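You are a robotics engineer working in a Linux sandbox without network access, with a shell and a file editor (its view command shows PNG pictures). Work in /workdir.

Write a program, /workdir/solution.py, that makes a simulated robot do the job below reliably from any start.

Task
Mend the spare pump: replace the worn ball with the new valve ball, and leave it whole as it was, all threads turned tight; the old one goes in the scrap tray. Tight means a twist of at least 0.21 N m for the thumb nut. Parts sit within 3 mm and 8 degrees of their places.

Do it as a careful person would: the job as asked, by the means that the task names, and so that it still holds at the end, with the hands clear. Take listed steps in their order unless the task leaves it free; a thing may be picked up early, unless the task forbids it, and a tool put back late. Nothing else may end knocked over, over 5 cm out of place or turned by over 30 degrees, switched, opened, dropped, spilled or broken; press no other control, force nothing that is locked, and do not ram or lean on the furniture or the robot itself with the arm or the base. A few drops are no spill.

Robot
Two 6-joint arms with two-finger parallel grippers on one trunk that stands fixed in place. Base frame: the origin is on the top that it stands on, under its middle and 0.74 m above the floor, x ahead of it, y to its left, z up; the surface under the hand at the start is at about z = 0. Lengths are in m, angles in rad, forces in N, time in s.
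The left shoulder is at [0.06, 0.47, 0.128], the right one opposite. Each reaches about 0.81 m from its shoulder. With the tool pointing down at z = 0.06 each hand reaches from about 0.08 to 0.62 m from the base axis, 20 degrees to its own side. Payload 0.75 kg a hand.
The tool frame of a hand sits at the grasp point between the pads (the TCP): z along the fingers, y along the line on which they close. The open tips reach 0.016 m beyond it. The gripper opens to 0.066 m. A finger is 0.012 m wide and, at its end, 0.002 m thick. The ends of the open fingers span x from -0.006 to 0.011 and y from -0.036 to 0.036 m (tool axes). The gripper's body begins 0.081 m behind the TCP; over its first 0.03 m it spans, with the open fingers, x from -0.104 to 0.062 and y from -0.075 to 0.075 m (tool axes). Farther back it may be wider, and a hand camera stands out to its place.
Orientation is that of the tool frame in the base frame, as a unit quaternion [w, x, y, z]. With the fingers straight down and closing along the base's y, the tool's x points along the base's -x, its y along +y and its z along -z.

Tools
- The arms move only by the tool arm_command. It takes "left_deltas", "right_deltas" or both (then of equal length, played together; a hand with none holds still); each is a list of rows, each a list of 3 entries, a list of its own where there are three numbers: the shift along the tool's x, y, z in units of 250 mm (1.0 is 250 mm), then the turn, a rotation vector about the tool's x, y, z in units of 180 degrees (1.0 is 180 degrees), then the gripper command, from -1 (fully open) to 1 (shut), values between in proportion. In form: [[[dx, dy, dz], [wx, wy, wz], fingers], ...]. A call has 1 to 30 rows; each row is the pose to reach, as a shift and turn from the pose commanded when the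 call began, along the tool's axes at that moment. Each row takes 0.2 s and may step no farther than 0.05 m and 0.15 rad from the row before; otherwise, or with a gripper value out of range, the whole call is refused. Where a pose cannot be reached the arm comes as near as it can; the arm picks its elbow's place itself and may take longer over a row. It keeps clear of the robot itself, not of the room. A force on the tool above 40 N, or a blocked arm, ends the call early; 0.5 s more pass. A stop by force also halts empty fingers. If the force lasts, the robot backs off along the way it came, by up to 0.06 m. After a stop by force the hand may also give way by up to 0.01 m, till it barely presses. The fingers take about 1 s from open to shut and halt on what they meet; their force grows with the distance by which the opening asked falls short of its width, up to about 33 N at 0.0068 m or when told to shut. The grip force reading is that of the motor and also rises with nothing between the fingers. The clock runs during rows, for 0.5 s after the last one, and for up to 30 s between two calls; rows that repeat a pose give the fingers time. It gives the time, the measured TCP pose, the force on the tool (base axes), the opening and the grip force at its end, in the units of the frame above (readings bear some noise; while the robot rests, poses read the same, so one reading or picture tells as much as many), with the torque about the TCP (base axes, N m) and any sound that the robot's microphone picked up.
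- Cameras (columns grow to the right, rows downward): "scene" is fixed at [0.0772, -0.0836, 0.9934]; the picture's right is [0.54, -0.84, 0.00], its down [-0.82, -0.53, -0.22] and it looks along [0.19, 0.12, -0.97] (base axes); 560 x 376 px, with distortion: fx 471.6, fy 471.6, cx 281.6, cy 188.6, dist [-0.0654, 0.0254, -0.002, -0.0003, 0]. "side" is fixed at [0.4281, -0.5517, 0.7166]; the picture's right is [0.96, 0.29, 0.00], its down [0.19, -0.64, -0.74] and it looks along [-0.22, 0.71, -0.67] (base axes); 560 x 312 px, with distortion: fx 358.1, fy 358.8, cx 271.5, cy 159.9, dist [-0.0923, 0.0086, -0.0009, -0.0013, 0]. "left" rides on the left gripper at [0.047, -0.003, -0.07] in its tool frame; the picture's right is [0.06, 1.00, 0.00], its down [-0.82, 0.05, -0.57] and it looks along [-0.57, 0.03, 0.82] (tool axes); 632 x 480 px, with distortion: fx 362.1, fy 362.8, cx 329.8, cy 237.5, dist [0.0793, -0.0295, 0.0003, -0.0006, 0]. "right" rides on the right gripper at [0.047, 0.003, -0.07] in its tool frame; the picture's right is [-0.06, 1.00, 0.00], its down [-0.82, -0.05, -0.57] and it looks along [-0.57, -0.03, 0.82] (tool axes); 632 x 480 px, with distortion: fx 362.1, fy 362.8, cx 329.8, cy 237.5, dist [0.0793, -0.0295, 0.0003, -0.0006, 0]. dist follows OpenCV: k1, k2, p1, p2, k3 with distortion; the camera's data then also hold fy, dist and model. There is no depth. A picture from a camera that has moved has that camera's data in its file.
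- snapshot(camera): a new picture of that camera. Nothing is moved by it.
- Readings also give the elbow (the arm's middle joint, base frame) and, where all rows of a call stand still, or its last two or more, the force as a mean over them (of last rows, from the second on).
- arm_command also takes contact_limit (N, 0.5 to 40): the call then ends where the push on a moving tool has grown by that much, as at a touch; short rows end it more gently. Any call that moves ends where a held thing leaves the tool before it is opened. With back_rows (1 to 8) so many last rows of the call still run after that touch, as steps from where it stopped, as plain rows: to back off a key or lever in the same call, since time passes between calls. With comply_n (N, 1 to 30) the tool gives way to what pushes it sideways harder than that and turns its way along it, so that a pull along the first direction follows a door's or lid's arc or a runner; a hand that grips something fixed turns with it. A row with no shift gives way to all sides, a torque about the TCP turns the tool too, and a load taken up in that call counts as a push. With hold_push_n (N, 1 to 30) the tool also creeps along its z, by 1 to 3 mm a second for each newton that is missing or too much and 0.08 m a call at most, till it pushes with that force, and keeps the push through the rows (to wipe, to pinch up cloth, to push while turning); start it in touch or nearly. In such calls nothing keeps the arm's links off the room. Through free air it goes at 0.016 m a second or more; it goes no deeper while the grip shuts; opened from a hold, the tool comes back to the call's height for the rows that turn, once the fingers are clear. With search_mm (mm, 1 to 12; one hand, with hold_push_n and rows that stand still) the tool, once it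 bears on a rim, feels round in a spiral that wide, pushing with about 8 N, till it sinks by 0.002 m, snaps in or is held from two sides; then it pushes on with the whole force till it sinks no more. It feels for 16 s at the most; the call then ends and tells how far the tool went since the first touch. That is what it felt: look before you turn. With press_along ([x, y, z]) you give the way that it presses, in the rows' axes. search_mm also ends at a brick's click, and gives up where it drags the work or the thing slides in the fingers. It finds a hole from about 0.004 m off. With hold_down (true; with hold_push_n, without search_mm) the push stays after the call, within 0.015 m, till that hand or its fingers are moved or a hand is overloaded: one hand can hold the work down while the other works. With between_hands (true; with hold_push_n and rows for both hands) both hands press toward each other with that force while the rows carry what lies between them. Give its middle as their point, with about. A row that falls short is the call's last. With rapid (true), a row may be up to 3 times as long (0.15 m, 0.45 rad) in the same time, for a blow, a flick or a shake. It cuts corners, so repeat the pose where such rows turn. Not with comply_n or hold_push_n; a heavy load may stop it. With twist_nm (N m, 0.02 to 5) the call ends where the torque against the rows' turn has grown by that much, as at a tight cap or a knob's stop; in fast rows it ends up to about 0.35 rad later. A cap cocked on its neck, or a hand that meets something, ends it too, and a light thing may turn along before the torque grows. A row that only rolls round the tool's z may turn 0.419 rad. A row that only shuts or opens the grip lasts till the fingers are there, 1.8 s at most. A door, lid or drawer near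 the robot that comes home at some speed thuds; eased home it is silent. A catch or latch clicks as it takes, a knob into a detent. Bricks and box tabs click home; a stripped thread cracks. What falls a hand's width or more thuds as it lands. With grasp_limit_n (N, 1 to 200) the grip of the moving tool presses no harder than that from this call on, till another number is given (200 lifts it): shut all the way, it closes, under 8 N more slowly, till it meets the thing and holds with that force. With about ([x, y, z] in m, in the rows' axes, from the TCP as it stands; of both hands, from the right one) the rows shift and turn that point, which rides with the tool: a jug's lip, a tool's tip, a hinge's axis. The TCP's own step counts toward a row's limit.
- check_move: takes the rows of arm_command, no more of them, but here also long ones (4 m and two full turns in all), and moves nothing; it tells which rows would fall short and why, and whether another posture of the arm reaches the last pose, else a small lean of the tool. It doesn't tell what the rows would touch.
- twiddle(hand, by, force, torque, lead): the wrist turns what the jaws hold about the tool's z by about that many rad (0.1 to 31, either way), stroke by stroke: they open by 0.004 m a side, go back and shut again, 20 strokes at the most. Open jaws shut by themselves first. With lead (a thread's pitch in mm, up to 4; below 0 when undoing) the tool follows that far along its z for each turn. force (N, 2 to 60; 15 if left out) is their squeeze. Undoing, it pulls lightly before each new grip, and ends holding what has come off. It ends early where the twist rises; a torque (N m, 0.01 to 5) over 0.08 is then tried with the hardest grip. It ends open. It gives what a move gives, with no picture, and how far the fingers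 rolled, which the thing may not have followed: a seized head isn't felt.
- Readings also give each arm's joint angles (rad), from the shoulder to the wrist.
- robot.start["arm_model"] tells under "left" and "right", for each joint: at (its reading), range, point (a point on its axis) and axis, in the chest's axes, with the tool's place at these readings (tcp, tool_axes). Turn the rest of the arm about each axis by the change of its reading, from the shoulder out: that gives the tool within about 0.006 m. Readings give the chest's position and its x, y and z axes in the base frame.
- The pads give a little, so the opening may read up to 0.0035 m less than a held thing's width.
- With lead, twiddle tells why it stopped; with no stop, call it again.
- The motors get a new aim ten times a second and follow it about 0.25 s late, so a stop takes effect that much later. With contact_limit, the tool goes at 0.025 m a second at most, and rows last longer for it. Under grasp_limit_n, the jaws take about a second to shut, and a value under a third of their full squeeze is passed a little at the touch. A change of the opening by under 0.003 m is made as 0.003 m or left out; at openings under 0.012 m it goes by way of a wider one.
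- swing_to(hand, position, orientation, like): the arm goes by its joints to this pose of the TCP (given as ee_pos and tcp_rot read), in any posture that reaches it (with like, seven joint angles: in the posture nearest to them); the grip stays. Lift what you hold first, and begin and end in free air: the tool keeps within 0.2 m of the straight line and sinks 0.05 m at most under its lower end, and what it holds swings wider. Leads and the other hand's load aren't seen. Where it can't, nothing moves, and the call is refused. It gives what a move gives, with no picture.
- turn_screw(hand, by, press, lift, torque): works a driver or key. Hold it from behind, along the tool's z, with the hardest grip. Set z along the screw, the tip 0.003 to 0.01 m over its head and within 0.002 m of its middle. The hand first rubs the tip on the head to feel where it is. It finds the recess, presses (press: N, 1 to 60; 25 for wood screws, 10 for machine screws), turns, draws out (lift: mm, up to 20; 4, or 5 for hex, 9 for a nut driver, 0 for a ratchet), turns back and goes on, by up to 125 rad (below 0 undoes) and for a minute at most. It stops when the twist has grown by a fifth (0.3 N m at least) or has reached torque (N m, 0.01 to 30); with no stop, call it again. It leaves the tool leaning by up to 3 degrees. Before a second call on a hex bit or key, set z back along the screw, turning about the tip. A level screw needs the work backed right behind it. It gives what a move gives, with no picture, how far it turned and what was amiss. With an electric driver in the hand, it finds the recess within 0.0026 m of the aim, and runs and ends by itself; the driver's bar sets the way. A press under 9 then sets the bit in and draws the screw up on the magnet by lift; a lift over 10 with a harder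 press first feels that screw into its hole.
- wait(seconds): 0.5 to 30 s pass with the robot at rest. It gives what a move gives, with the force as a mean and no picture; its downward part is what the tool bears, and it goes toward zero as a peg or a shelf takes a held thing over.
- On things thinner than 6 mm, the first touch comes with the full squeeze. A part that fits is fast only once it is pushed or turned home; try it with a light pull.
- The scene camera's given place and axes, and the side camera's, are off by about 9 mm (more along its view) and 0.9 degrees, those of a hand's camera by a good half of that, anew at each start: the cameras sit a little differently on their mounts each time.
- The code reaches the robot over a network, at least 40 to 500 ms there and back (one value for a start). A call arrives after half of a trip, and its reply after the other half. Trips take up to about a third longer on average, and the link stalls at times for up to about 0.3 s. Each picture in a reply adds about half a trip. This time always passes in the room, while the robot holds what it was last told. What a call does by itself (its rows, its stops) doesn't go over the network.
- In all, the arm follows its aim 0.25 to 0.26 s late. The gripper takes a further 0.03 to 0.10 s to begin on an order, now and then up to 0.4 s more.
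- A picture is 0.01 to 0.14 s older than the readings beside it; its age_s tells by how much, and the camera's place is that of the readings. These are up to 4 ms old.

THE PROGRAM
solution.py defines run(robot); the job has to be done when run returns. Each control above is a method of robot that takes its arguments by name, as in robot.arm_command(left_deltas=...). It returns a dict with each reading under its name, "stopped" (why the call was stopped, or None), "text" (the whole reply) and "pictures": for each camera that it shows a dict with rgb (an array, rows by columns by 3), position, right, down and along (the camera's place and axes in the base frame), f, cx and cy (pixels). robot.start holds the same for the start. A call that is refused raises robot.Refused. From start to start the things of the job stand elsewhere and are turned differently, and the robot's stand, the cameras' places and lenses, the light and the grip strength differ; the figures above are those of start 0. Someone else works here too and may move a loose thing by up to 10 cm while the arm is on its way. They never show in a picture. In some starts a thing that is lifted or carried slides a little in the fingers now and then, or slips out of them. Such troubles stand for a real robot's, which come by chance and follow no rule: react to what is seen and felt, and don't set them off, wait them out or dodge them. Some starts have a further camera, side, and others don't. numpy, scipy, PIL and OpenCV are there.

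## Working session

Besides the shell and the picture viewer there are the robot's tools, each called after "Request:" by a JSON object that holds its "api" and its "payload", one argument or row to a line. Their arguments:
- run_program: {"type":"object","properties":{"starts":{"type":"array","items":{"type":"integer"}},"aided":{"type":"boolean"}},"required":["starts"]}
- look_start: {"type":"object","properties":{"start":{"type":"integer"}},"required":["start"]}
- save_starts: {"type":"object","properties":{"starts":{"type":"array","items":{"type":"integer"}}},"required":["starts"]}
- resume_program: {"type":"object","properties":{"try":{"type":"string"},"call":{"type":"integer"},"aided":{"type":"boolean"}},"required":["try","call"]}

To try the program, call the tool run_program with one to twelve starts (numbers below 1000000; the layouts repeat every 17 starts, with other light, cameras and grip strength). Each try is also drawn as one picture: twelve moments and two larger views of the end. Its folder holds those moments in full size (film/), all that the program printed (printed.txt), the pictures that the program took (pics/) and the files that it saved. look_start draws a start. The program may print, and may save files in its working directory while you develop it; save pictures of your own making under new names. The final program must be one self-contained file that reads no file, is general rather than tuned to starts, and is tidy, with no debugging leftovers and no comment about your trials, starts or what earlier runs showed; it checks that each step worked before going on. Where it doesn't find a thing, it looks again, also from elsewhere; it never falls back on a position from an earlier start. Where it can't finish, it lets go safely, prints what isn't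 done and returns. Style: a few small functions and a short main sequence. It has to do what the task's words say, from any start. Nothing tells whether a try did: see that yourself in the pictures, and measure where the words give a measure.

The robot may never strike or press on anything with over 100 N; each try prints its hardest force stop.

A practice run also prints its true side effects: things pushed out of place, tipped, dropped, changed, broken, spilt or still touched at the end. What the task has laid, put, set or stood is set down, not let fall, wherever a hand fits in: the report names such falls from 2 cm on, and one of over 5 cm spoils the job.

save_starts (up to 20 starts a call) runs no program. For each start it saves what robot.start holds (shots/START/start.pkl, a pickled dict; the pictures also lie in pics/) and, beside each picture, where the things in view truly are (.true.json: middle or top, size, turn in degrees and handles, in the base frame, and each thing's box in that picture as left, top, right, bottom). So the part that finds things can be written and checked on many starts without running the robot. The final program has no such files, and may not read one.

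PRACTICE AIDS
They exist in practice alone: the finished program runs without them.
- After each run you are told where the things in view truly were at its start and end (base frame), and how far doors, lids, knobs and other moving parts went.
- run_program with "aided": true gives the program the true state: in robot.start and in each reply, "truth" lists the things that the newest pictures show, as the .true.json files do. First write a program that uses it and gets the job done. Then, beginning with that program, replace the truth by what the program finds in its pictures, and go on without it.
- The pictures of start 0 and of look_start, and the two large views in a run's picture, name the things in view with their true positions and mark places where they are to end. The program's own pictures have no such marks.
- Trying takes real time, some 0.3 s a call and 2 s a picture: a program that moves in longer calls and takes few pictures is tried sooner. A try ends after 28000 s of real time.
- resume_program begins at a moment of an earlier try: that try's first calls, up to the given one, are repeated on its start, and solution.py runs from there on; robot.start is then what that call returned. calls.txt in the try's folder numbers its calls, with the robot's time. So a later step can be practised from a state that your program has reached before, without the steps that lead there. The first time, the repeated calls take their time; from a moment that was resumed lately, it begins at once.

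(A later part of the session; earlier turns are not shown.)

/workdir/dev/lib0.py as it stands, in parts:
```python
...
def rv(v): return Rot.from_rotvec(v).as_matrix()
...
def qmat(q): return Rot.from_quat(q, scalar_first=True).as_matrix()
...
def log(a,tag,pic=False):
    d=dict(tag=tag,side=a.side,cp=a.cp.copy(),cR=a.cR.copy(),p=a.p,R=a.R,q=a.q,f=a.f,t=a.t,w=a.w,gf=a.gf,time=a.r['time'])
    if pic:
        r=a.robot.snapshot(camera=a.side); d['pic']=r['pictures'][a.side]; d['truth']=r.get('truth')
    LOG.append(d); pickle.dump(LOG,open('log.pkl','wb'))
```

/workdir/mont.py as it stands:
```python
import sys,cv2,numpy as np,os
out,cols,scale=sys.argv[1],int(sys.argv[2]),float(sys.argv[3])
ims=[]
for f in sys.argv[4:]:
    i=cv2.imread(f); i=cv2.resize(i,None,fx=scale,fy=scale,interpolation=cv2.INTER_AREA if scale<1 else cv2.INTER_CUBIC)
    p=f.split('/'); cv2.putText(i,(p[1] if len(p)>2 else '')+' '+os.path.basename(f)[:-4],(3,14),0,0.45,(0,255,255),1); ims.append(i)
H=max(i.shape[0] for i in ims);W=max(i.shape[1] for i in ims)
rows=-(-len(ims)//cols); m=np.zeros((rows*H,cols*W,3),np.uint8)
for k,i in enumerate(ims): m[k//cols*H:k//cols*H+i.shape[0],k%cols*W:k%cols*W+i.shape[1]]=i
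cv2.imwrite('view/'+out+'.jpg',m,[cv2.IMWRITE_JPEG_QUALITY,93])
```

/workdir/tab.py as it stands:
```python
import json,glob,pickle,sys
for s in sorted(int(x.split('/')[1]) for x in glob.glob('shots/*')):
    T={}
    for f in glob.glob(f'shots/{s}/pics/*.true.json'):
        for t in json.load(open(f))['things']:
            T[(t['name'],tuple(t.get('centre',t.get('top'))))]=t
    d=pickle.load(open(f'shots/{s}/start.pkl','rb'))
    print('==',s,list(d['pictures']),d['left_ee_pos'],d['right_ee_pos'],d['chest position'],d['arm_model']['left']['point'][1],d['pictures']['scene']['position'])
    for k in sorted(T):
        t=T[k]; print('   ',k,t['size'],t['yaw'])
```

View /workdir/view/a.jpg

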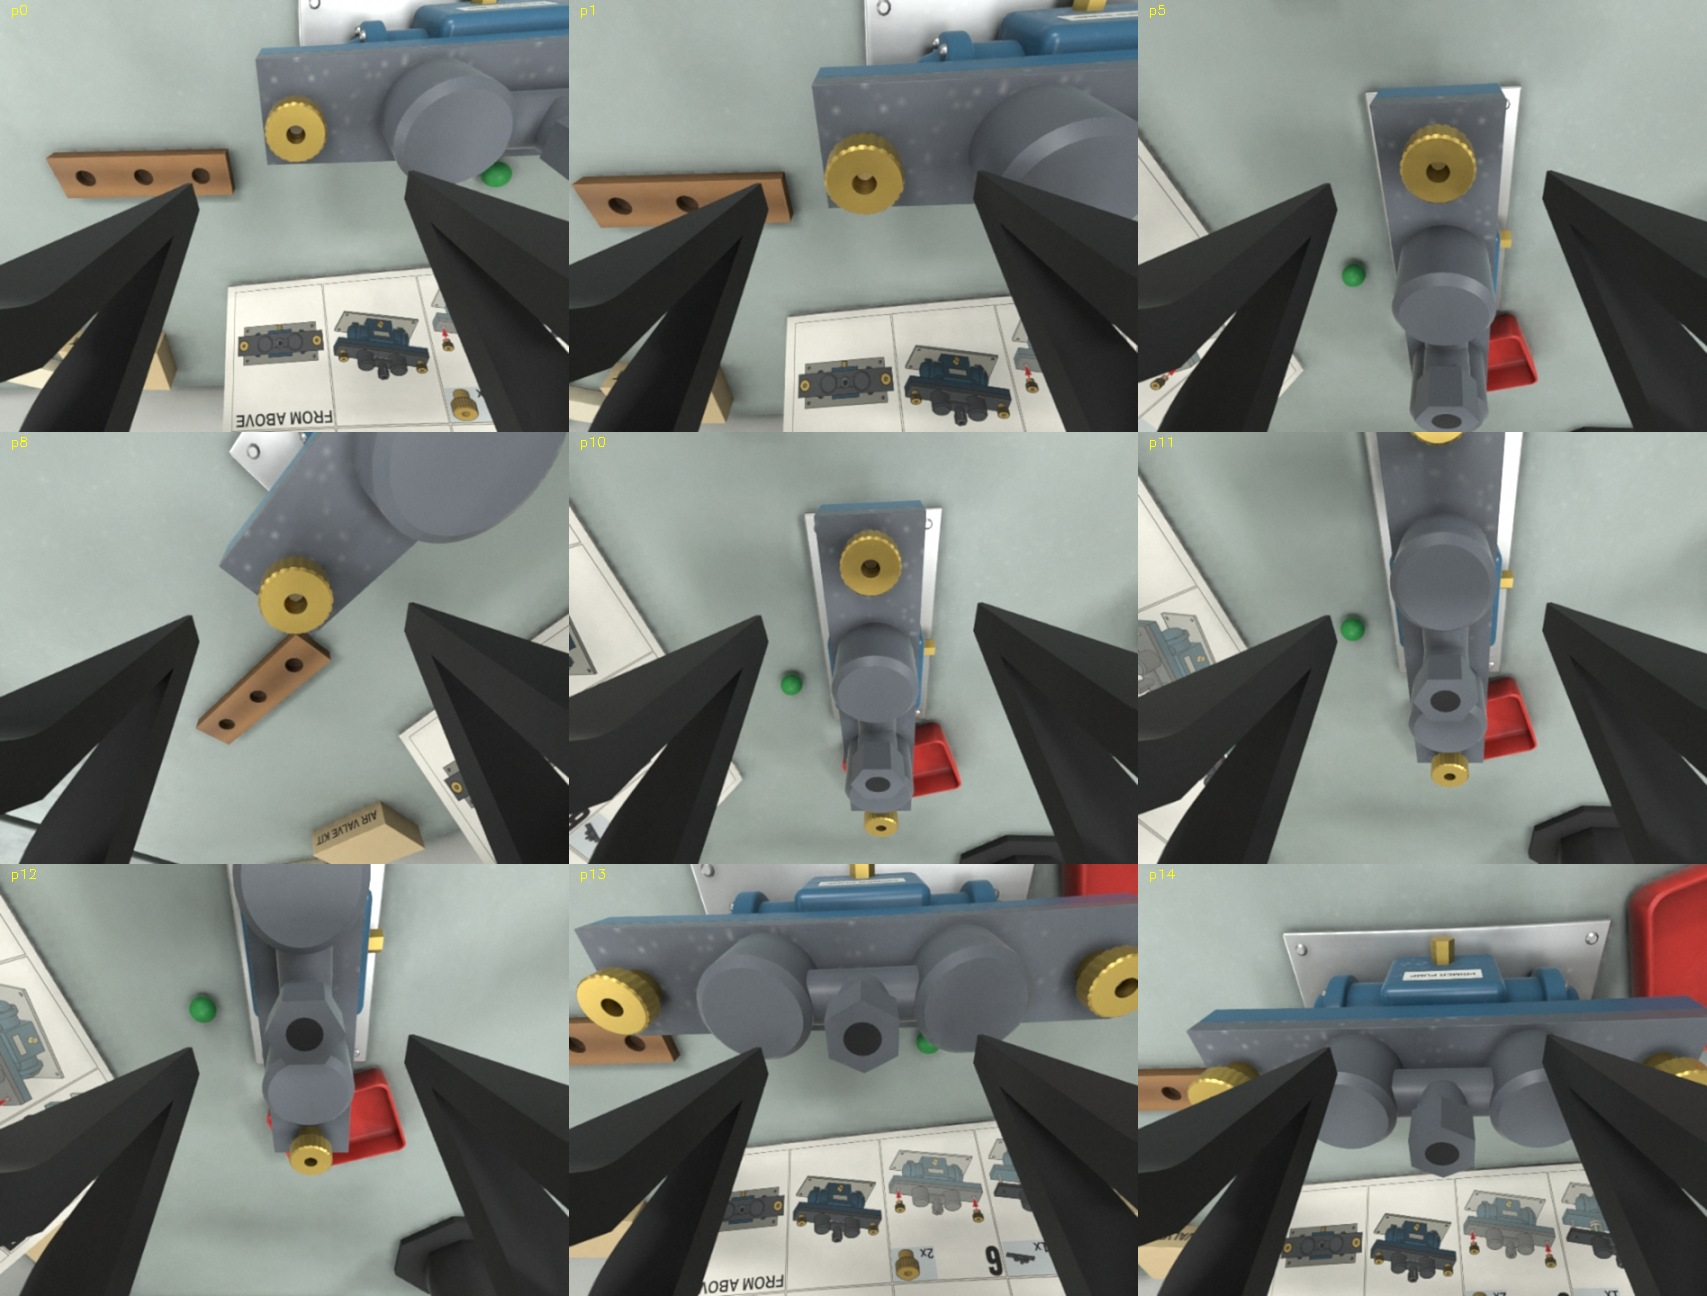

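View /workdir/view/b.jpg

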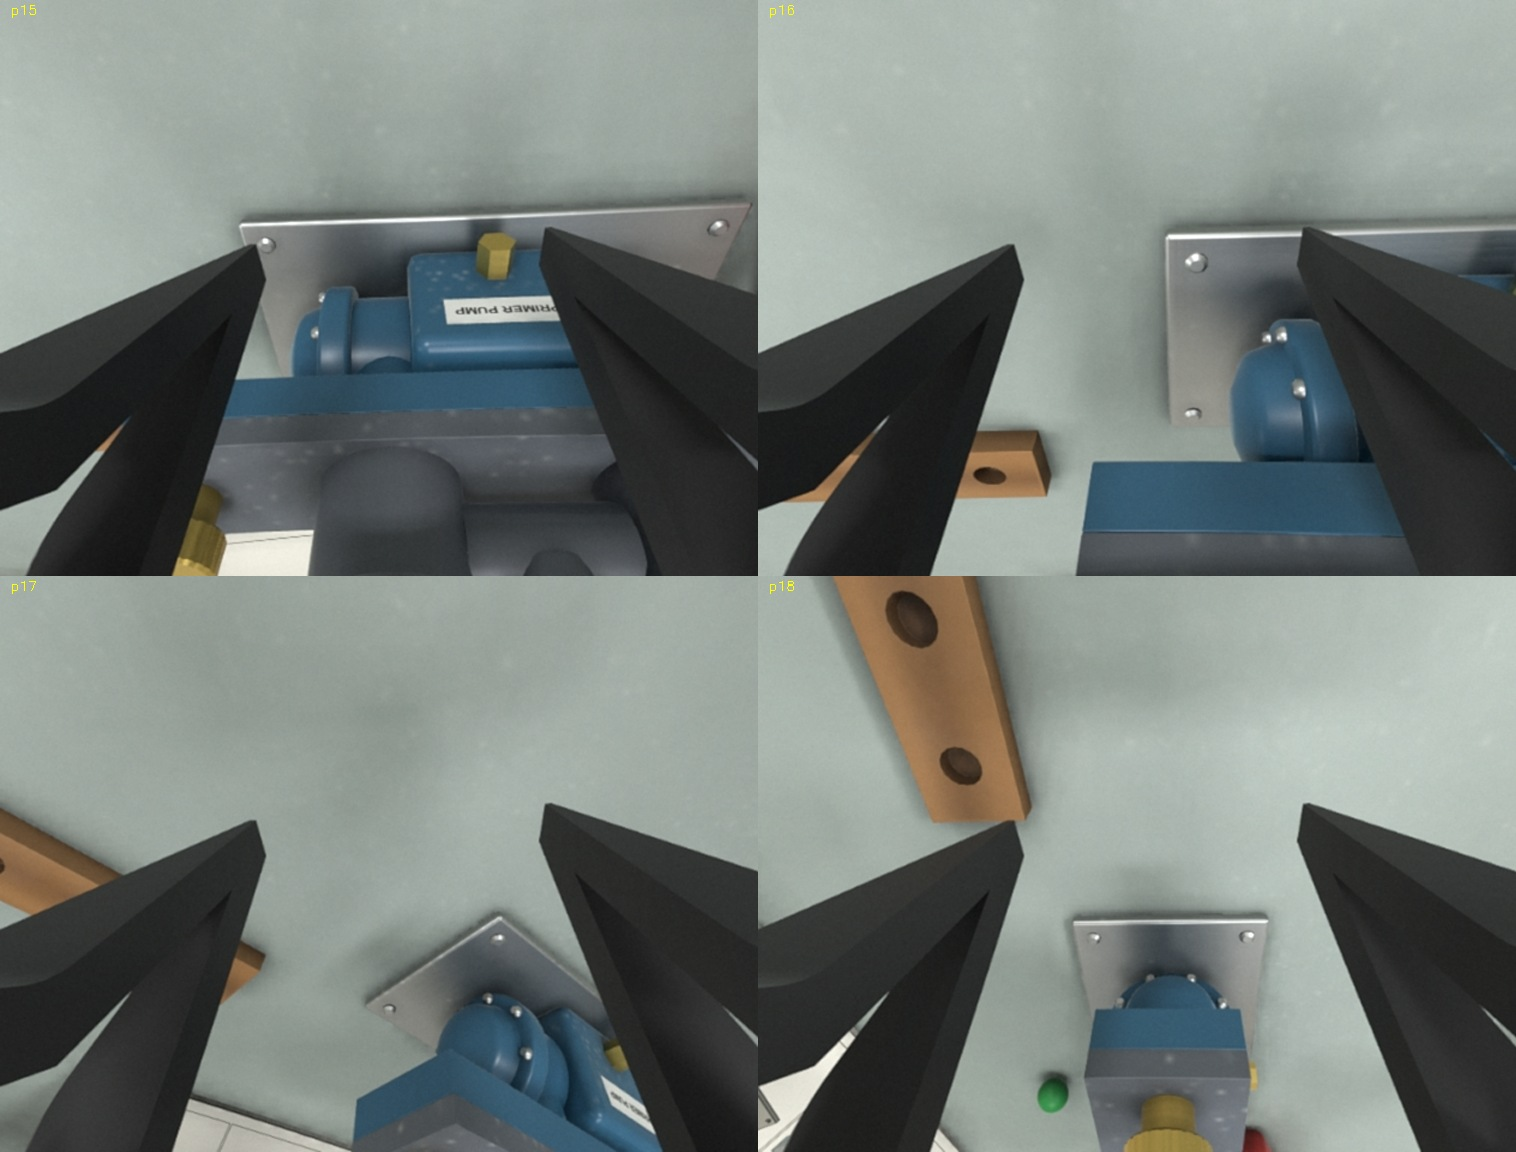

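```bash
cd /workdir && cat > an2.py <<'E'
import sys; sys.path.insert(0,'dev')
from lib0 import *
for s in range(8):
    st=pickle.load(open(f'shots/{s}/start.pkl','rb'))
    for side in ('left','right'):
        c=st['pictures'][side]; R=qmat(st[side+'_tcp_rot']); p=np.array(st[side+'_ee_pos'])
        print(s,side,(R.T@(c['position']-p)*1000).round(1),(R.T@c['right']).round(3),(R.T@c['along']).round(3),c['f'],c['fy'],c['cx'],c['cy'],c['dist'])
E
python3 an2.py; python3 mont.py a 4 0.66 shots/{1,2,3,4,5,7,8,10}/pics/000_left.png shots/{1,3,7,10}/pics/000_right.png; python3 -c "
import cv2,numpy as np
i=cv2.imread('view/p17.png'); i=(255*(i/255.)**0.5).astype(np.uint8); cv2.imwrite('view/b.jpg',cv2.resize(i[160:],None,fx=2.5,fy=2.5,interpolation=cv2.INTER_CUBIC))"
```

```text
0 left [ 48.4  -2.6 -70. ] [0.059 0.998 0.001] [-0.574  0.033  0.818] 362.1 362.8 329.8 237.5 [ 0.0793 -0.0295  0.0003 -0.0006  0.    ]
0 right [ 47.1   2.3 -70.2] [-0.062  0.998  0.001] [-0.574 -0.036  0.818] 362.1 362.8 329.8 237.5 [ 0.0793 -0.0295  0.0003 -0.0006  0.    ]
1 left [ 46.6  -2.7 -70.5] [0.061 0.998 0.   ] [-0.574  0.035  0.818] 362.1 362.8 329.8 237.5 [ 0.0793 -0.0295  0.0003 -0.0006  0.    ]
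1 right [ 47.4   3.  -70.1] [-0.059  0.998 -0.   ] [-0.573 -0.034  0.819] 362.1 362.8 329.8 237.5 [ 0.0793 -0.0295  0.0003 -0.0006  0.    ]
2 left [ 47.   -2.9 -69.9] [0.059 0.998 0.   ] [-0.574  0.034  0.818] 362.1 362.8 329.8 237.5 [ 0.0793 -0.0295  0.0003 -0.0006  0.    ]
2 right [ 47.3   3.3 -70.2] [-0.06   0.998  0.001] [-0.572 -0.035  0.819] 362.1 362.8 329.8 237.5 [ 0.0793 -0.0295  0.0003 -0.0006  0.    ]
3 left [ 46.6  -2.8 -70. ] [ 0.061  0.998 -0.001] [-0.574  0.036  0.818] 362.1 362.8 329.8 237.5 [ 0.0793 -0.0295  0.0003 -0.0006  0.    ]
3 right [ 47.3   3.2 -70. ] [-0.06   0.998  0.   ] [-0.573 -0.034  0.819] 362.1 362.8 329.8 237.5 [ 0.0793 -0.0295  0.0003 -0.0006  0.    ]
4 left [ 46.6  -3.  -70.2] [ 0.06   0.998 -0.001] [-0.575  0.035  0.817] 362.1 362.8 329.8 237.5 [ 0.0793 -0.0295  0.0003 -0.0006  0.    ]
4 right [ 47.2   3.6 -70.1] [-0.059  0.998  0.   ] [-0.575 -0.034  0.817] 362.1 362.8 329.8 237.5 [ 0.0793 -0.0295  0.0003 -0.0006  0.    ]
5 left [ 47.2  -2.2 -69.9] [ 0.06   0.998 -0.   ] [-0.573  0.035  0.818] 362.1 362.8 329.8 237.5 [ 0.0793 -0.0295  0.0003 -0.0006  0.    ]
5 right [ 47.6   2.6 -70.1] [-0.06   0.998  0.001] [-0.573 -0.035  0.819] 362.1 362.8 329.8 237.5 [ 0.0793 -0.0295  0.0003 -0.0006  0.    ]
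6 left [ 46.3  -2.6 -70.3] [ 0.059  0.998 -0.001] [-0.573  0.035  0.819] 362.1 362.8 329.8 237.5 [ 0.0793 -0.0295  0.0003 -0.0006  0.    ]
6 right [ 47.5   3.1 -70.1] [-0.06   0.998  0.001] [-0.573 -0.035  0.819] 362.1 362.8 329.8 237.5 [ 0.0793 -0.0295  0.0003 -0.0006  0.    ]
7 left [ 47.5  -3.7 -70.1] [0.059 0.998 0.001] [-0.573  0.034  0.819] 362.1 362.8 329.8 237.5 [ 0.0793 -0.0295  0.0003 -0.0006  0.    ]
7 right [ 46.9   3.  -69.9] [-0.061  0.998  0.001] [-0.573 -0.035  0.819] 362.1 362.8 329.8 237.5 [ 0.0793 -0.0295  0.0003 -0.0006  0.    ]
```

View /workdir/view/a.jpg

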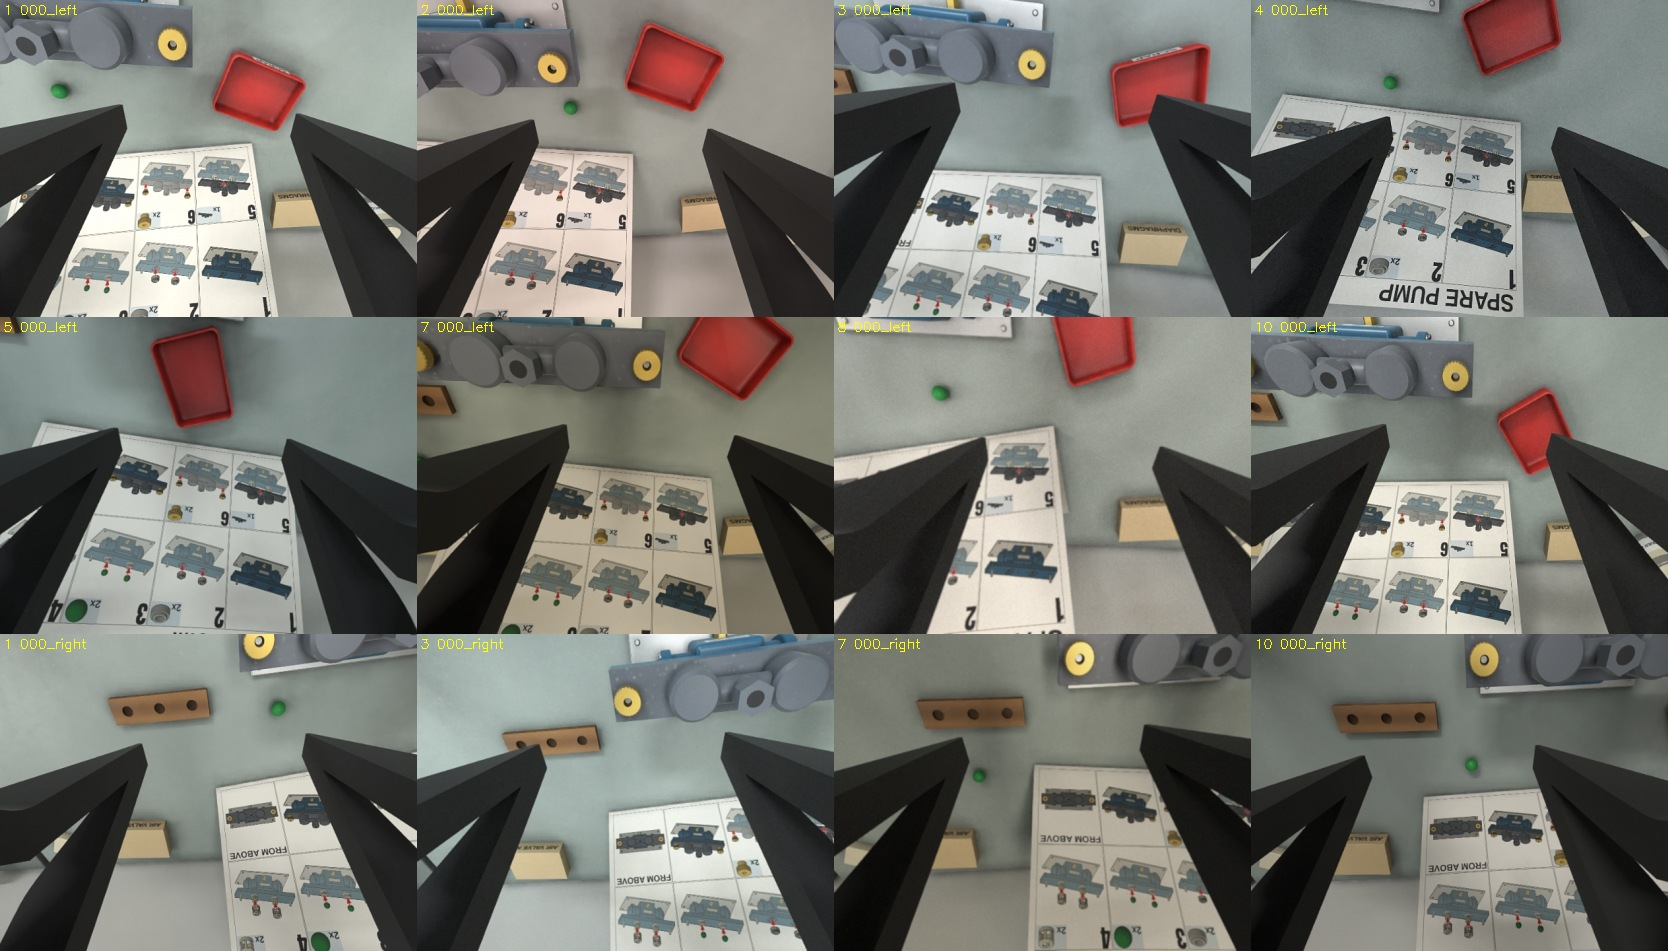

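View /workdir/view/b.jpg

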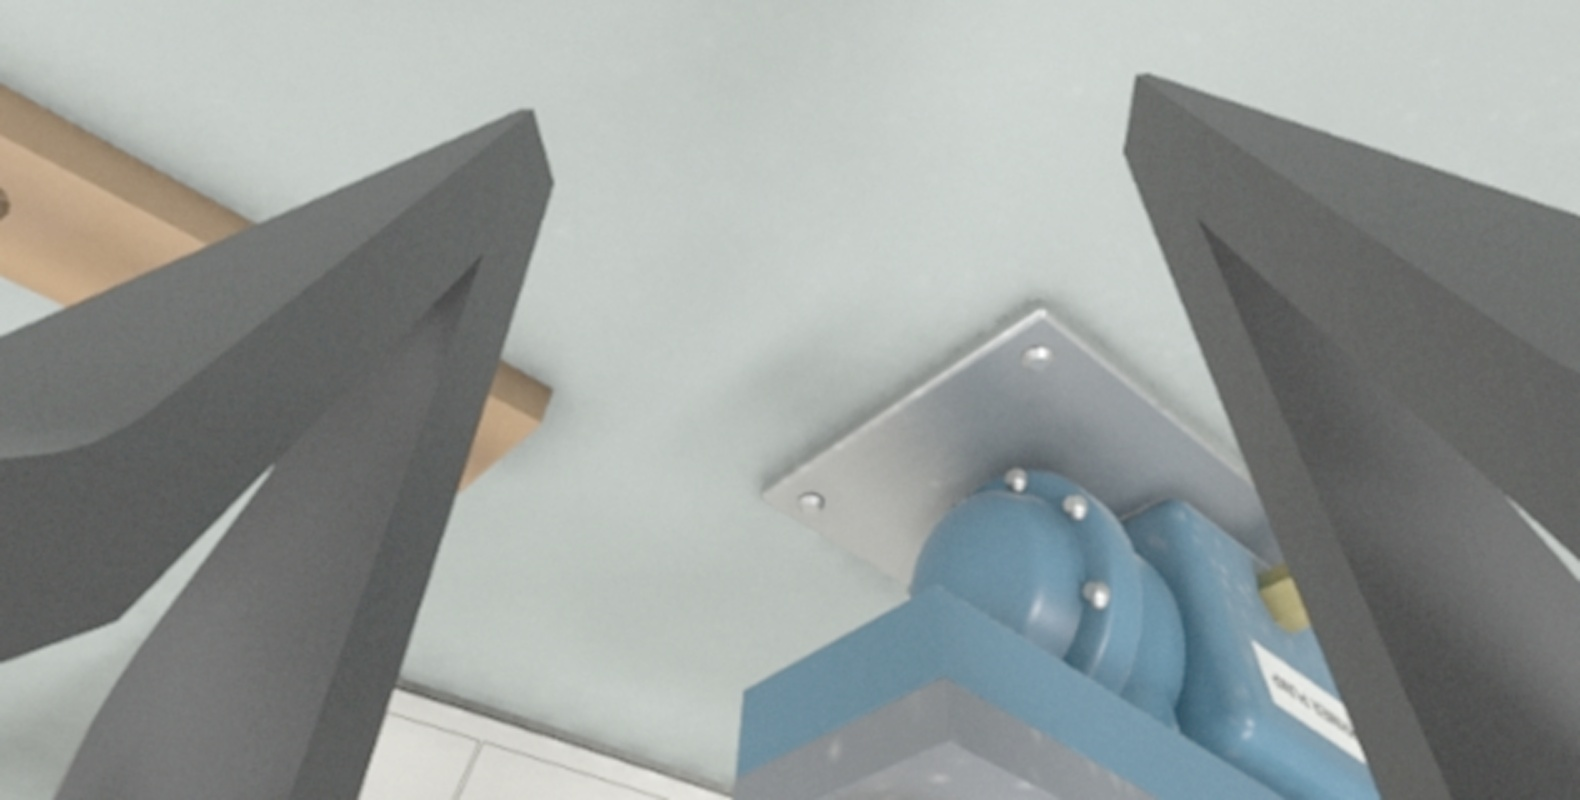

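Request:
{"api": "save_starts", "payload": {
  "starts": [17,18,19,20,21,22,23,24,25,26,27,28,29,30,31,32,33,34,35,36]
}}

```text
shots/17: start.pkl, pics/000_scene.true.json, pics/000_right.true.json, pics/000_left.true.json, pics/000_side.true.json
shots/18: start.pkl, pics/000_scene.true.json, pics/000_right.true.json, pics/000_left.true.json, pics/000_side.true.json
shots/19: start.pkl, pics/000_scene.true.json, pics/000_right.true.json, pics/000_left.true.json, pics/000_side.true.json
shots/20: start.pkl, pics/000_scene.true.json, pics/000_right.true.json, pics/000_left.true.json, pics/000_side.true.json
shots/21: start.pkl, pics/000_scene.true.json, pics/000_right.true.json, pics/000_left.true.json, pics/000_side.true.json
shots/22: start.pkl, pics/000_scene.true.json, pics/000_right.true.json, pics/000_left.true.json, pics/000_side.true.json
shots/23: start.pkl, pics/000_scene.true.json, pics/000_right.true.json, pics/000_left.true.json, pics/000_side.true.json
shots/24: start.pkl, pics/000_scene.true.json, pics/000_right.true.json, pics/000_left.true.json, pics/000_side.true.json
shots/25: start.pkl, pics/000_scene.true.json, pics/000_right.true.json, pics/000_left.true.json, pics/000_side.true.json
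shots/26: start.pkl, pics/000_scene.true.json, pics/000_right.true.json, pics/000_left.true.json, pics/000_side.true.json
shots/27: start.pkl, pics/000_scene.true.json, pics/000_right.true.json, pics/000_left.true.json, pics/000_side.true.json
shots/28: start.pkl, pics/000_scene.true.json, pics/000_right.true.json, pics/000_left.true.json, pics/000_side.true.json
shots/29: start.pkl, pics/000_scene.true.json, pics/000_right.true.json, pics/000_left.true.json, pics/000_side.true.json
shots/30: start.pkl, pics/000_scene.true.json, pics/000_right.true.json, pics/000_left.true.json, pics/000_side.true.json
shots/31: start.pkl, pics/000_scene.true.json, pics/000_right.true.json, pics/000_left.true.json, pics/000_side.true.json
shots/32: start.pkl, pics/000_scene.true.json, pics/000_right.true.json, pics/000_left.true.json, pics/000_side.true.json
shots/33: start.pkl, pics/000_scene.true.json, pics/000_right.true.json, pics/000_left.true.json, pics/000_side.true.json
shots/34: start.pkl, pics/000_scene.true.json, pics/000_right.true.json, pics/000_left.true.json, pics/000_side.true.json
shots/35: start.pkl, pics/000_scene.true.json, pics/000_right.true.json, pics/000_left.true.json, pics/000_side.true.json
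shots/36: start.pkl, pics/000_scene.true.json, pics/000_right.true.json, pics/000_left.true.json, pics/000_side.true.json
```

Request:
{"api": "save_starts", "payload": {
  "starts": [37,38,39,40,41,42,43,44,45,46,47,48,49,50,51,52,53,54,55,56]
}}

```text
shots/37: start.pkl, pics/000_scene.true.json, pics/000_right.true.json, pics/000_left.true.json, pics/000_side.true.json
shots/38: start.pkl, pics/000_scene.true.json, pics/000_right.true.json, pics/000_left.true.json, pics/000_side.true.json
shots/39: start.pkl, pics/000_scene.true.json, pics/000_right.true.json, pics/000_left.true.json, pics/000_side.true.json
shots/40: start.pkl, pics/000_scene.true.json, pics/000_right.true.json, pics/000_left.true.json, pics/000_side.true.json
shots/41: start.pkl, pics/000_scene.true.json, pics/000_right.true.json, pics/000_left.true.json, pics/000_side.true.json
shots/42: start.pkl, pics/000_scene.true.json, pics/000_right.true.json, pics/000_left.true.json, pics/000_side.true.json
shots/43: start.pkl, pics/000_scene.true.json, pics/000_right.true.json, pics/000_left.true.json, pics/000_side.true.json
shots/44: start.pkl, pics/000_scene.true.json, pics/000_right.true.json, pics/000_left.true.json, pics/000_side.true.json
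shots/45: start.pkl, pics/000_scene.true.json, pics/000_right.true.json, pics/000_left.true.json, pics/000_side.true.json
shots/46: start.pkl, pics/000_scene.true.json, pics/000_right.true.json, pics/000_left.true.json, pics/000_side.true.json
shots/47: start.pkl, pics/000_scene.true.json, pics/000_right.true.json, pics/000_left.true.json, pics/000_side.true.json
shots/48: start.pkl, pics/000_scene.true.json, pics/000_right.true.json, pics/000_left.true.json, pics/000_side.true.json
shots/49: start.pkl, pics/000_scene.true.json, pics/000_right.true.json, pics/000_left.true.json, pics/000_side.true.json
shots/50: start.pkl, pics/000_scene.true.json, pics/000_right.true.json, pics/000_left.true.json, pics/000_side.true.json
shots/51: start.pkl, pics/000_scene.true.json, pics/000_right.true.json, pics/000_left.true.json, pics/000_side.true.json
shots/52: start.pkl, pics/000_scene.true.json, pics/000_right.true.json, pics/000_left.true.json, pics/000_side.true.json
shots/53: start.pkl, pics/000_scene.true.json, pics/000_right.true.json, pics/000_left.true.json, pics/000_side.true.json
shots/54: start.pkl, pics/000_scene.true.json, pics/000_right.true.json, pics/000_left.true.json, pics/000_side.true.json
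shots/55: start.pkl, pics/000_scene.true.json, pics/000_right.true.json, pics/000_left.true.json, pics/000_side.true.json
shots/56: start.pkl, pics/000_scene.true.json, pics/000_right.true.json, pics/000_left.true.json, pics/000_side.true.json
```

```bash
cd /workdir && python3 tab.py | grep -E '==|manifold|valve ball|scrap tray' | awk '/==/{printf "\n%s %s", $2, ($0 ~ /side/ ? "side":"----")} !/==/{printf " %s", $0}' | sed 's/  */ /g; s/\[[^]]*\]//g' | sed -n '2,4p;19,22p;36,38p;53,58p'; cat > fing.py <<'E'
import sys; sys.path.insert(0,'dev')
from lib0 import *
from scipy.ndimage import map_coordinates
from scipy.optimize import least_squares
def nominal(side):
    s=1 if side=='left' else -1
    R=rv([0,0,-0.06*s])@rv([0,-np.radians(35),0])@np.array([[0,-1,0],[1,0,0],[0,0,1.]])
    return R,np.array([0.047,-0.0029*s,-0.07])
def line(g,a,b,sgn,K,D,rng=6):
    for it in range(3):
        t=(b-a)/np.linalg.norm(b-a); n=sgn*np.array([t[1],-t[0]])
        P=a+np.linspace(0,1,int(np.linalg.norm(b-a)))[:,None]*(b-a); s=np.arange(-rng,rng+.01,.25)
        Q=P[:,None]+s[None,:,None]*n; v=map_coordinates(g,[Q[...,1],Q[...,0]],order=3,mode='nearest')
        d=np.gradient(v,axis=1); k=d.argmax(1); X=P+s[k][:,None]*n
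        vx,vy,x0,y0=cv2.fitLine(X.astype(np.float32),cv2.DIST_WELSCH,0.7,.01,.01).ravel()
        c=np.array([x0,y0]);u=np.array([vx,vy]); a=c+((a-c)@u)*u; b=c+((b-c)@u)*u; rng=3
    r=(X-c)@[u[1],-u[0]]; X=X[abs(r)<0.8]
    return cv2.undistortPoints(X[:,None],K,D)[:,0],np.mean(abs(r)<0.8)
out=[]
for s in range(57):
    st=pickle.load(open(f'shots/{s}/start.pkl','rb'))
    for side in ('left','right'):
        c=st['pictures'][side]; K=np.array([[c['f'],0,c['cx']],[0,c['fy'],c['cy']],[0,0,1]]);D=np.array(c['dist'])
        g=cv2.GaussianBlur(c['rgb'].astype(np.float32).mean(2),(0,0),0.7)
        gb=cv2.GaussianBlur(np.log(g+10),(0,0),1.5); gy,gx=np.gradient(gb)
        polys={'right':[[(120,245),(213,204),(221,233),(174,392)],[(560,226),(455,189),(450,220),(520,392)]],
               'left':[[(100,211),(205,176),(210,208),(140,392)],[(560,234),(456,189),(446,220),(500,392)]]}[side]
        L=[];ok=1
        for sg,pl in zip((1,-1),polys):
            pl=np.array(pl,float); P=[];N=[]
            for a,b in zip(pl,pl[1:]):
                t=(b-a)/np.linalg.norm(b-a)
                for u in np.linspace(0,1,25): P.append(a+u*(b-a));N.append(sg*np.array([t[1],-t[0]]))
            P=np.array(P).round().astype(int);N=np.array(N)
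            sc=sum(np.clip(gx[y-45:y+46,x-45:x+46]*n[0]+gy[y-45:y+46,x-45:x+46]*n[1],-.1,.1) for (x,y),n in zip(P,N))
            iy,ix=np.unravel_index(sc.argmax(),sc.shape); pl+=(ix-45,iy-45)
            for k,(a,b) in enumerate(zip(pl,pl[1:])):
                t=(b-a)/np.linalg.norm(b-a); X,f=line(g,a+5*t,b-(12 if k==0 else 5)*t,sg,K,D); L.append(X); ok=min(ok,f)
        if ok>0.6: out.append((s,side,L))
print(len(out)); pickle.dump(out,open('fing.pkl','wb'))
# geometry: inner face y=0.033 ; B: z=zt ; C: x=xb at tip, slope ; A: through (xf, 0.033+th, zt) with slopes
def edges(g):
    zt,sB,xb,sC,xf,sAx=g; E=[]
    for sy in (-1,1):
        y=0.033*sy
        E+=[([xf,y+sy*0.0015,zt],[xf+sAx*.05,y+sy*(0.0015+0.05*0.2),zt-.05]),([0,y,zt],[0.01,y,zt+.01*sB]),([xb,y,zt],[xb+sC*.05,y,zt-.05])]
    return np.array(E)
def res1(x,E,side,L):
    R,t=nominal(side); R=rv(x[3:])@R; t=t+x[:3]; r=[]
    for e,X in zip(E,L):
        a,b=(e-t)@R; l=np.cross(a,b); l/=np.hypot(*l[:2]); d=(X@l[:2]+l[2])*362; h=len(d)//2
        r+=[d[:h].mean()/.1,d[h:].mean()/.1]
    return np.r_[r,x[:3]/.003,x[3:]/.005]
def res(z): 
    E=edges(z[:6]); return np.concatenate([res1(z[6+6*i:12+6*i],E,o[1],o[2]) for i,o in enumerate(out)])
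n=len(out); S=np.zeros((18*n,6+6*n),bool); S[:,:6]=1
for i in range(n): S[18*i:18*i+18,6+6*i:12+6*i]=1
r=least_squares(res,np.r_[0.016,0,-0.004,0,0.006,0.3,np.zeros(6*n)],jac_sparsity=S,x_scale='jac',loss='soft_l1',f_scale=2,tr_options=dict(atol=1e-12,btol=1e-12,maxiter=3000))
X=r.x[6:].reshape(-1,6); print(r.x[:6]*1000,'\nstd',X.std(0)*1000,'mean',X.mean(0)*1000); F=r.fun.reshape(-1,18)[:,:12]*.1; print(F.mean(0),F.std(0)); print(X[:4]*1000)
E
python3 fing.py
```

```text
0 side ('manifold', (0.285, 0.01, 0.122))  -90.0 ('scrap tray', (0.26, 0.187, 0.015))  -161.0 ('valve ball', (0.373, 0.061, 0.011))  163.0
1 side ('manifold', (0.285, -0.04, 0.122))  -90.0 ('scrap tray', (0.372, 0.185, 0.015))  -109.0 ('valve ball', (0.384, -0.111, 0.011))  86.0
2 side ('manifold', (0.285, -0.04, 0.122))  -90.0 ('scrap tray', (0.321, 0.213, 0.015))  69.0 ('valve ball', (0.379, 0.056, 0.011))  -167.0
17 side ('manifold', (0.285, 0.01, 0.122))  -90.0 ('scrap tray', (0.26, 0.187, 0.015))  -161.0 ('valve ball', (0.373, 0.061, 0.011))  163.0
18 side ('manifold', (0.285, -0.04, 0.122))  -90.0 ('scrap tray', (0.372, 0.185, 0.015))  -109.0 ('valve ball', (0.384, -0.111, 0.011))  86.0
19 side ('manifold', (0.285, -0.04, 0.122))  -90.0 ('scrap tray', (0.321, 0.213, 0.015))  69.0 ('valve ball', (0.379, 0.056, 0.011))  -167.0
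20 side ('manifold', (0.285, -0.04, 0.122))  -90.0 ('scrap tray', (0.32, 0.238, 0.015))  -71.0 ('valve ball', (0.195, -0.158, 0.011))  -2.0
34 side ('manifold', (0.285, 0.01, 0.122))  -90.0 ('scrap tray', (0.26, 0.187, 0.015))  -161.0 ('valve ball', (0.373, 0.061, 0.011))  163.0
35 side ('manifold', (0.285, -0.04, 0.122))  -90.0 ('scrap tray', (0.372, 0.185, 0.015))  -109.0 ('valve ball', (0.384, -0.111, 0.011))  86.0
36 side ('manifold', (0.285, -0.04, 0.122))  -90.0 ('scrap tray', (0.321, 0.213, 0.015))  69.0 ('valve ball', (0.379, 0.056, 0.011))  -167.0
51 side ('manifold', (0.285, 0.01, 0.122))  -90.0 ('scrap tray', (0.26, 0.187, 0.015))  -161.0 ('valve ball', (0.373, 0.061, 0.011))  163.0
52 side ('manifold', (0.285, -0.04, 0.122))  -90.0 ('scrap tray', (0.373, 0.185, 0.015))  -109.0 ('valve ball', (0.384, -0.111, 0.011))  86.0
53 side ('manifold', (0.285, -0.04, 0.122))  -90.0 ('scrap tray', (0.321, 0.213, 0.015))  69.0 ('valve ball', (0.379, 0.056, 0.011))  -167.0
54 side ('manifold', (0.285, -0.04, 0.122))  -90.0 ('scrap tray', (0.32, 0.238, 0.015))  -71.0 ('valve ball', (0.195, -0.158, 0.011))  -2.0
55 side ('manifold', (0.235, 0.01, 0.122))  -90.0 ('scrap tray', (0.293, 0.223, 0.015))  -62.0 ('valve ball', (0.393, 0.041, 0.011))  95.0
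56 side ('manifold', (0.185, 0.06, 0.122))  -90.0 ('scrap tray', (0.313, 0.113, 0.015))  19.0 ('valve ball', (0.137, -0.198, 0.011))  -30.094
[  16.9871    6.1661   -3.2412 -162.1546    6.7526  273.1839] 
std [ 3.272   3.3705  4.9574 15.448   8.2601 18.0988] mean [-0.1599 -0.1742  0.152  -1.7603  0.5678 -1.9186]
[-1.9324  0.0022 -0.0465  0.0764  0.8405  0.7477  2.3553 -0.0102  0.0256 -0.0711 -0.8922 -0.5076] [3.4695 0.0647 0.2247 0.2128 1.6574 1.8185 4.0354 0.0673 0.2464 0.2629 1.6934 1.4132]
[[  2.3336  -0.1052  -0.6517  -2.1471   6.8725   3.5748]
 [  6.0243  -0.5178  -2.5086  -1.6621  19.6724   3.7917]
 [ -2.633    7.862    0.8559  24.7149  14.6304  48.9548]
 [ -0.6192  -7.8938  -4.5391 -33.0037   0.4616 -46.5404]]
```

```bash
cd /workdir && cat > fing2.py <<'E'
import sys; sys.path.insert(0,'dev')
from lib0 import *
from scipy.optimize import least_squares
exec(open('fing.py').read().split('def line')[0])
out=pickle.load(open('fing.pkl','rb'))
def two(X): h=len(X)//2; return np.array([X[:h].mean(0),X[h:].mean(0)])
M=np.array([[two(X) for X in o[2]] for o in out]); M=np.concatenate([M,np.ones(M.shape[:-1]+(1,))],-1)
R0=np.array([nominal(o[1])[0] for o in out]);t0=np.array([nominal(o[1])[1] for o in out])
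def edges(g):
    zt,sB,xb,sC,xf,sAx,yA,sAy,sCy=g; E=[]
    for sy in (-1,1):
        y=0.033*sy
        E+=[([xf,y+sy*yA,zt],[xf+sAx*.05,y+sy*(yA+0.05*sAy),zt-.05]),([0,y,zt],[0.01,y,zt+.01*sB]),([xb,y,zt],[xb+sC*.05,y+sy*sCy*.05,zt-.05])]
    return np.array(E)
def res(g,X):
    R=rv(X[:,3:])@R0; t=t0+X[:,:3]; P=np.einsum('neki,nij->nekj',edges(g)[None]-t[:,None,None],R)
    l=np.cross(P[:,:,0],P[:,:,1]); l/=np.linalg.norm(l[...,:2],axis=-1,keepdims=True)
    d=np.einsum('neki,nei->nek',M,l).reshape(len(X),-1)*362
    return np.c_[d/.1,X[:,:3]/.003,X[:,3:]/.006]
g=np.array([0.016,0,-0.004,0,0.006,0.3,.0015,.2,0]);X=np.zeros((len(out),6));n=len(out)
for it in range(40):
    r=res(g,X); w=1/np.sqrt(1+(r/(2+200*0.6**it))**2); w[:,12:]=1
    J=np.zeros((n,18,9+6*n))
    for k in range(9): J[:,:,k]=(res(g+1e-7*np.eye(9)[k],X)-r)/1e-7
    for k in range(6): J[np.arange(n),:,9+6*np.arange(n)+k]=(res(g,X+1e-7*np.eye(6)[k])-r)/1e-7
    J=(J*w[...,None]).reshape(18*n,-1); H=J.T@J; d=-np.linalg.solve(H+1e-3*np.eye(len(H)),J.T@(r*w).ravel()); g+=d[:9]; X+=d[9:].reshape(-1,6)
C=np.sqrt(np.diag(np.linalg.inv(H)))
print(g*1000,'\n+-',C[:9]*1000,'\nstd',X.std(0)*1000,'mean',X.mean(0)*1000); F=r[:,:12]*.1; print(np.median(F,0),np.median(abs(F),0)); print([o[:2] for o in out[:4]],X[:4]*1000); print(np.sqrt(np.diag(np.linalg.inv(H[9:15,9:15])))*1000)
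E
python3 fing2.py
```

```text
[  17.0174  -17.5539   -2.666   -93.5916    8.0408  411.4175   -0.9418 -271.1526  -38.585 ] 
+- [0.3111 2.6253 0.3153 5.2792 0.316  1.5491 0.1433 3.7392 2.6191] 
std [ 1.8089  2.4985  5.3896 18.5023 33.8967 10.1481] mean [ 0.0017  0.0309  0.0001 -0.5757 -0.0009 -0.0561]
[-0.0055  0.0356 -0.006   0.0069 -0.0071  0.0133 -0.0004 -0.0216  0.002  -0.0003 -0.0131  0.0052] [0.0249 0.0858 0.0719 0.0584 0.1045 1.0236 0.0207 0.0939 0.0685 0.0478 0.1219 1.5328]
[(0, 'left'), (0, 'right'), (1, 'left'), (1, 'right')] [[  0.3942   2.5457  -1.8845  19.7687  34.6931  13.607 ]
 [  1.8058  -1.8344  -4.6135 -20.2676  63.1361  15.855 ]
 [ -0.1177   1.7647   1.7885 -17.8613 -16.8404   2.4774]
 [  1.1241  -0.6196  -3.9871  14.9714 -22.8939   8.0455]]
[0.0168 0.0638 0.0432 0.2449 0.5418 1.0557]
```

```bash
cd /workdir && cat > fing3.py <<'E'
import sys; sys.path.insert(0,'dev')
from lib0 import *
out=pickle.load(open('fing.pkl','rb'))
def ln(X):
    c=X.mean(0); u=np.linalg.svd(X-c,full_matrices=False)[2][0]; u*=np.sign(u[1]); return np.cross(np.r_[c,1],np.r_[u,0]),np.degrees(np.arctan2(u[0],u[1]))
D=[]
for s,side,L in out:
    if side!='right': continue
    l=[ln(X) for X in L]
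    def I(a,b): p=np.cross(l[a][0],l[b][0]); return p[:2]/p[2]*362
    D.append(np.r_[I(0,1),I(1,2),I(3,4),I(4,5),[a for _,a in l]])
    if len(D)<12: print(s,D[-1].round(1))
D=np.array(D); print(D.mean(0),'\n',D.std(0)); U,S,V=np.linalg.svd(D-D.mean(0),full_matrices=False); print(S/np.sqrt(len(D))); print(V[:7].round(2))
ims=[]
for s,side,L in out[:4]:
    c=pickle.load(open(f'shots/{s}/start.pkl','rb'))['pictures'][side]; K=np.array([[c['f'],0,c['cx']],[0,c['fy'],c['cy']],[0,0,1]]);im=c['rgb'][...,::-1].copy()
    for X in L:
        for u,v in cv2.projectPoints(np.c_[X,np.ones(len(X))],np.zeros(3),np.zeros(3),K,c['dist'])[0][:,0]: im[int(round(v)),int(round(u))]=(0,0,255)
    ims.append(im[140:])
cv2.imwrite('view/a.png',np.vstack([np.hstack(ims[:2]),np.hstack(ims[2:])]))
E
python3 fing3.py
```

```text
0 [-116.4  -36.  -107.6   -4.7  123.   -49.9  118.   -16.7  -65.7   15.6  -16.9   71.    -8.6   21. ]
1 [-114.3  -72.8 -105.3  -39.2  131.5  -85.9  125.5  -52.6  -71.2   14.9  -17.6   65.5  -10.2   23. ]
2 [-113.   -58.6 -104.7  -26.5  122.8  -72.5  117.8  -38.3  -69.1   14.6  -17.4   74.8   -8.2   21.6]
3 [-142.8  -70.2 -131.6  -34.3  134.5  -87.5  128.1  -49.4  -62.5   17.4  -19.8   66.5   -9.5   23.4]
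4 [-154.1  -62.5 -143.3  -28.4  105.9  -76.9  101.8  -40.9  -62.7   17.7  -21.2   60.2   -6.6   20.4]
6 [-123.   -39.7 -113.6   -7.1  125.2  -53.9  119.6  -19.6  -67.2   16.1  -17.9   71.9   -9.3   21.1]
7 [-134.2  -80.2 -123.6  -44.2  137.7  -98.7  131.2  -60.9  -63.9   16.3  -19.    71.1   -9.7   25. ]
8 [-109.2  -75.5 -101.1  -43.3  134.7  -90.3  128.9  -56.5  -59.6   14.1  -17.5   66.8   -9.7   23.3]
9 [-146.   -75.8 -134.7  -39.7  128.9  -92.6  122.9  -54.3  -64.1   17.4  -20.2   67.4   -8.9   23.2]
12 [-150.4  -77.4 -138.8  -39.3  136.3  -92.6  128.8  -53.7  -64.9   16.9  -20.9   68.3  -10.8   23.6]
13 [-131.9  -51.2 -121.7  -17.8  119.2  -67.6  114.1  -32.2  -68.4   17.   -17.9   74.    -8.3   21.7]
[-126.7075  -60.9456 -116.934   -26.8503  130.3359  -75.8804  124.3129  -40.3054  -66.7484   15.9564  -18.3516   70.22     -9.6252   22.5075] 
 [13.3543 11.5992 12.3258 11.0414 12.5023 12.0391 11.6853 11.5394  3.7796  1.2405  1.223   4.6757  1.8951  1.4644]
[23.8037 19.7217 14.6355  4.2131  3.0735  1.9873  1.1894  0.3737  0.241   0.2044  0.1336  0.0773  0.0392  0.0202]
[[-0.01 -0.47 -0.01 -0.44  0.24 -0.5   0.23 -0.47  0.05 -0.01 -0.01 -0.08 -0.01  0.04]
 [ 0.61  0.08  0.57  0.06  0.36  0.1   0.35  0.07 -0.05 -0.05  0.05  0.1  -0.03  0.03]
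 [ 0.39 -0.13  0.34 -0.23 -0.58 -0.06 -0.53 -0.18 -0.08 -0.04  0.02  0.01  0.04 -0.05]
 [-0.09 -0.02 -0.06  0.05  0.01 -0.15 -0.01 -0.04 -0.46  0.02  0.04  0.86 -0.    0.03]
 [-0.04 -0.19 -0.02 -0.08  0.06  0.17  0.03  0.11 -0.85 -0.02 -0.05 -0.42 -0.07 -0.07]
 [ 0.02 -0.13 -0.   -0.09 -0.15 -0.2   0.19  0.42 -0.02 -0.06  0.02 -0.02  0.83  0.07]
 [ 0.02 -0.4  -0.08 -0.46  0.08  0.41 -0.03  0.42  0.21 -0.15 -0.24  0.24 -0.19 -0.22]]
```

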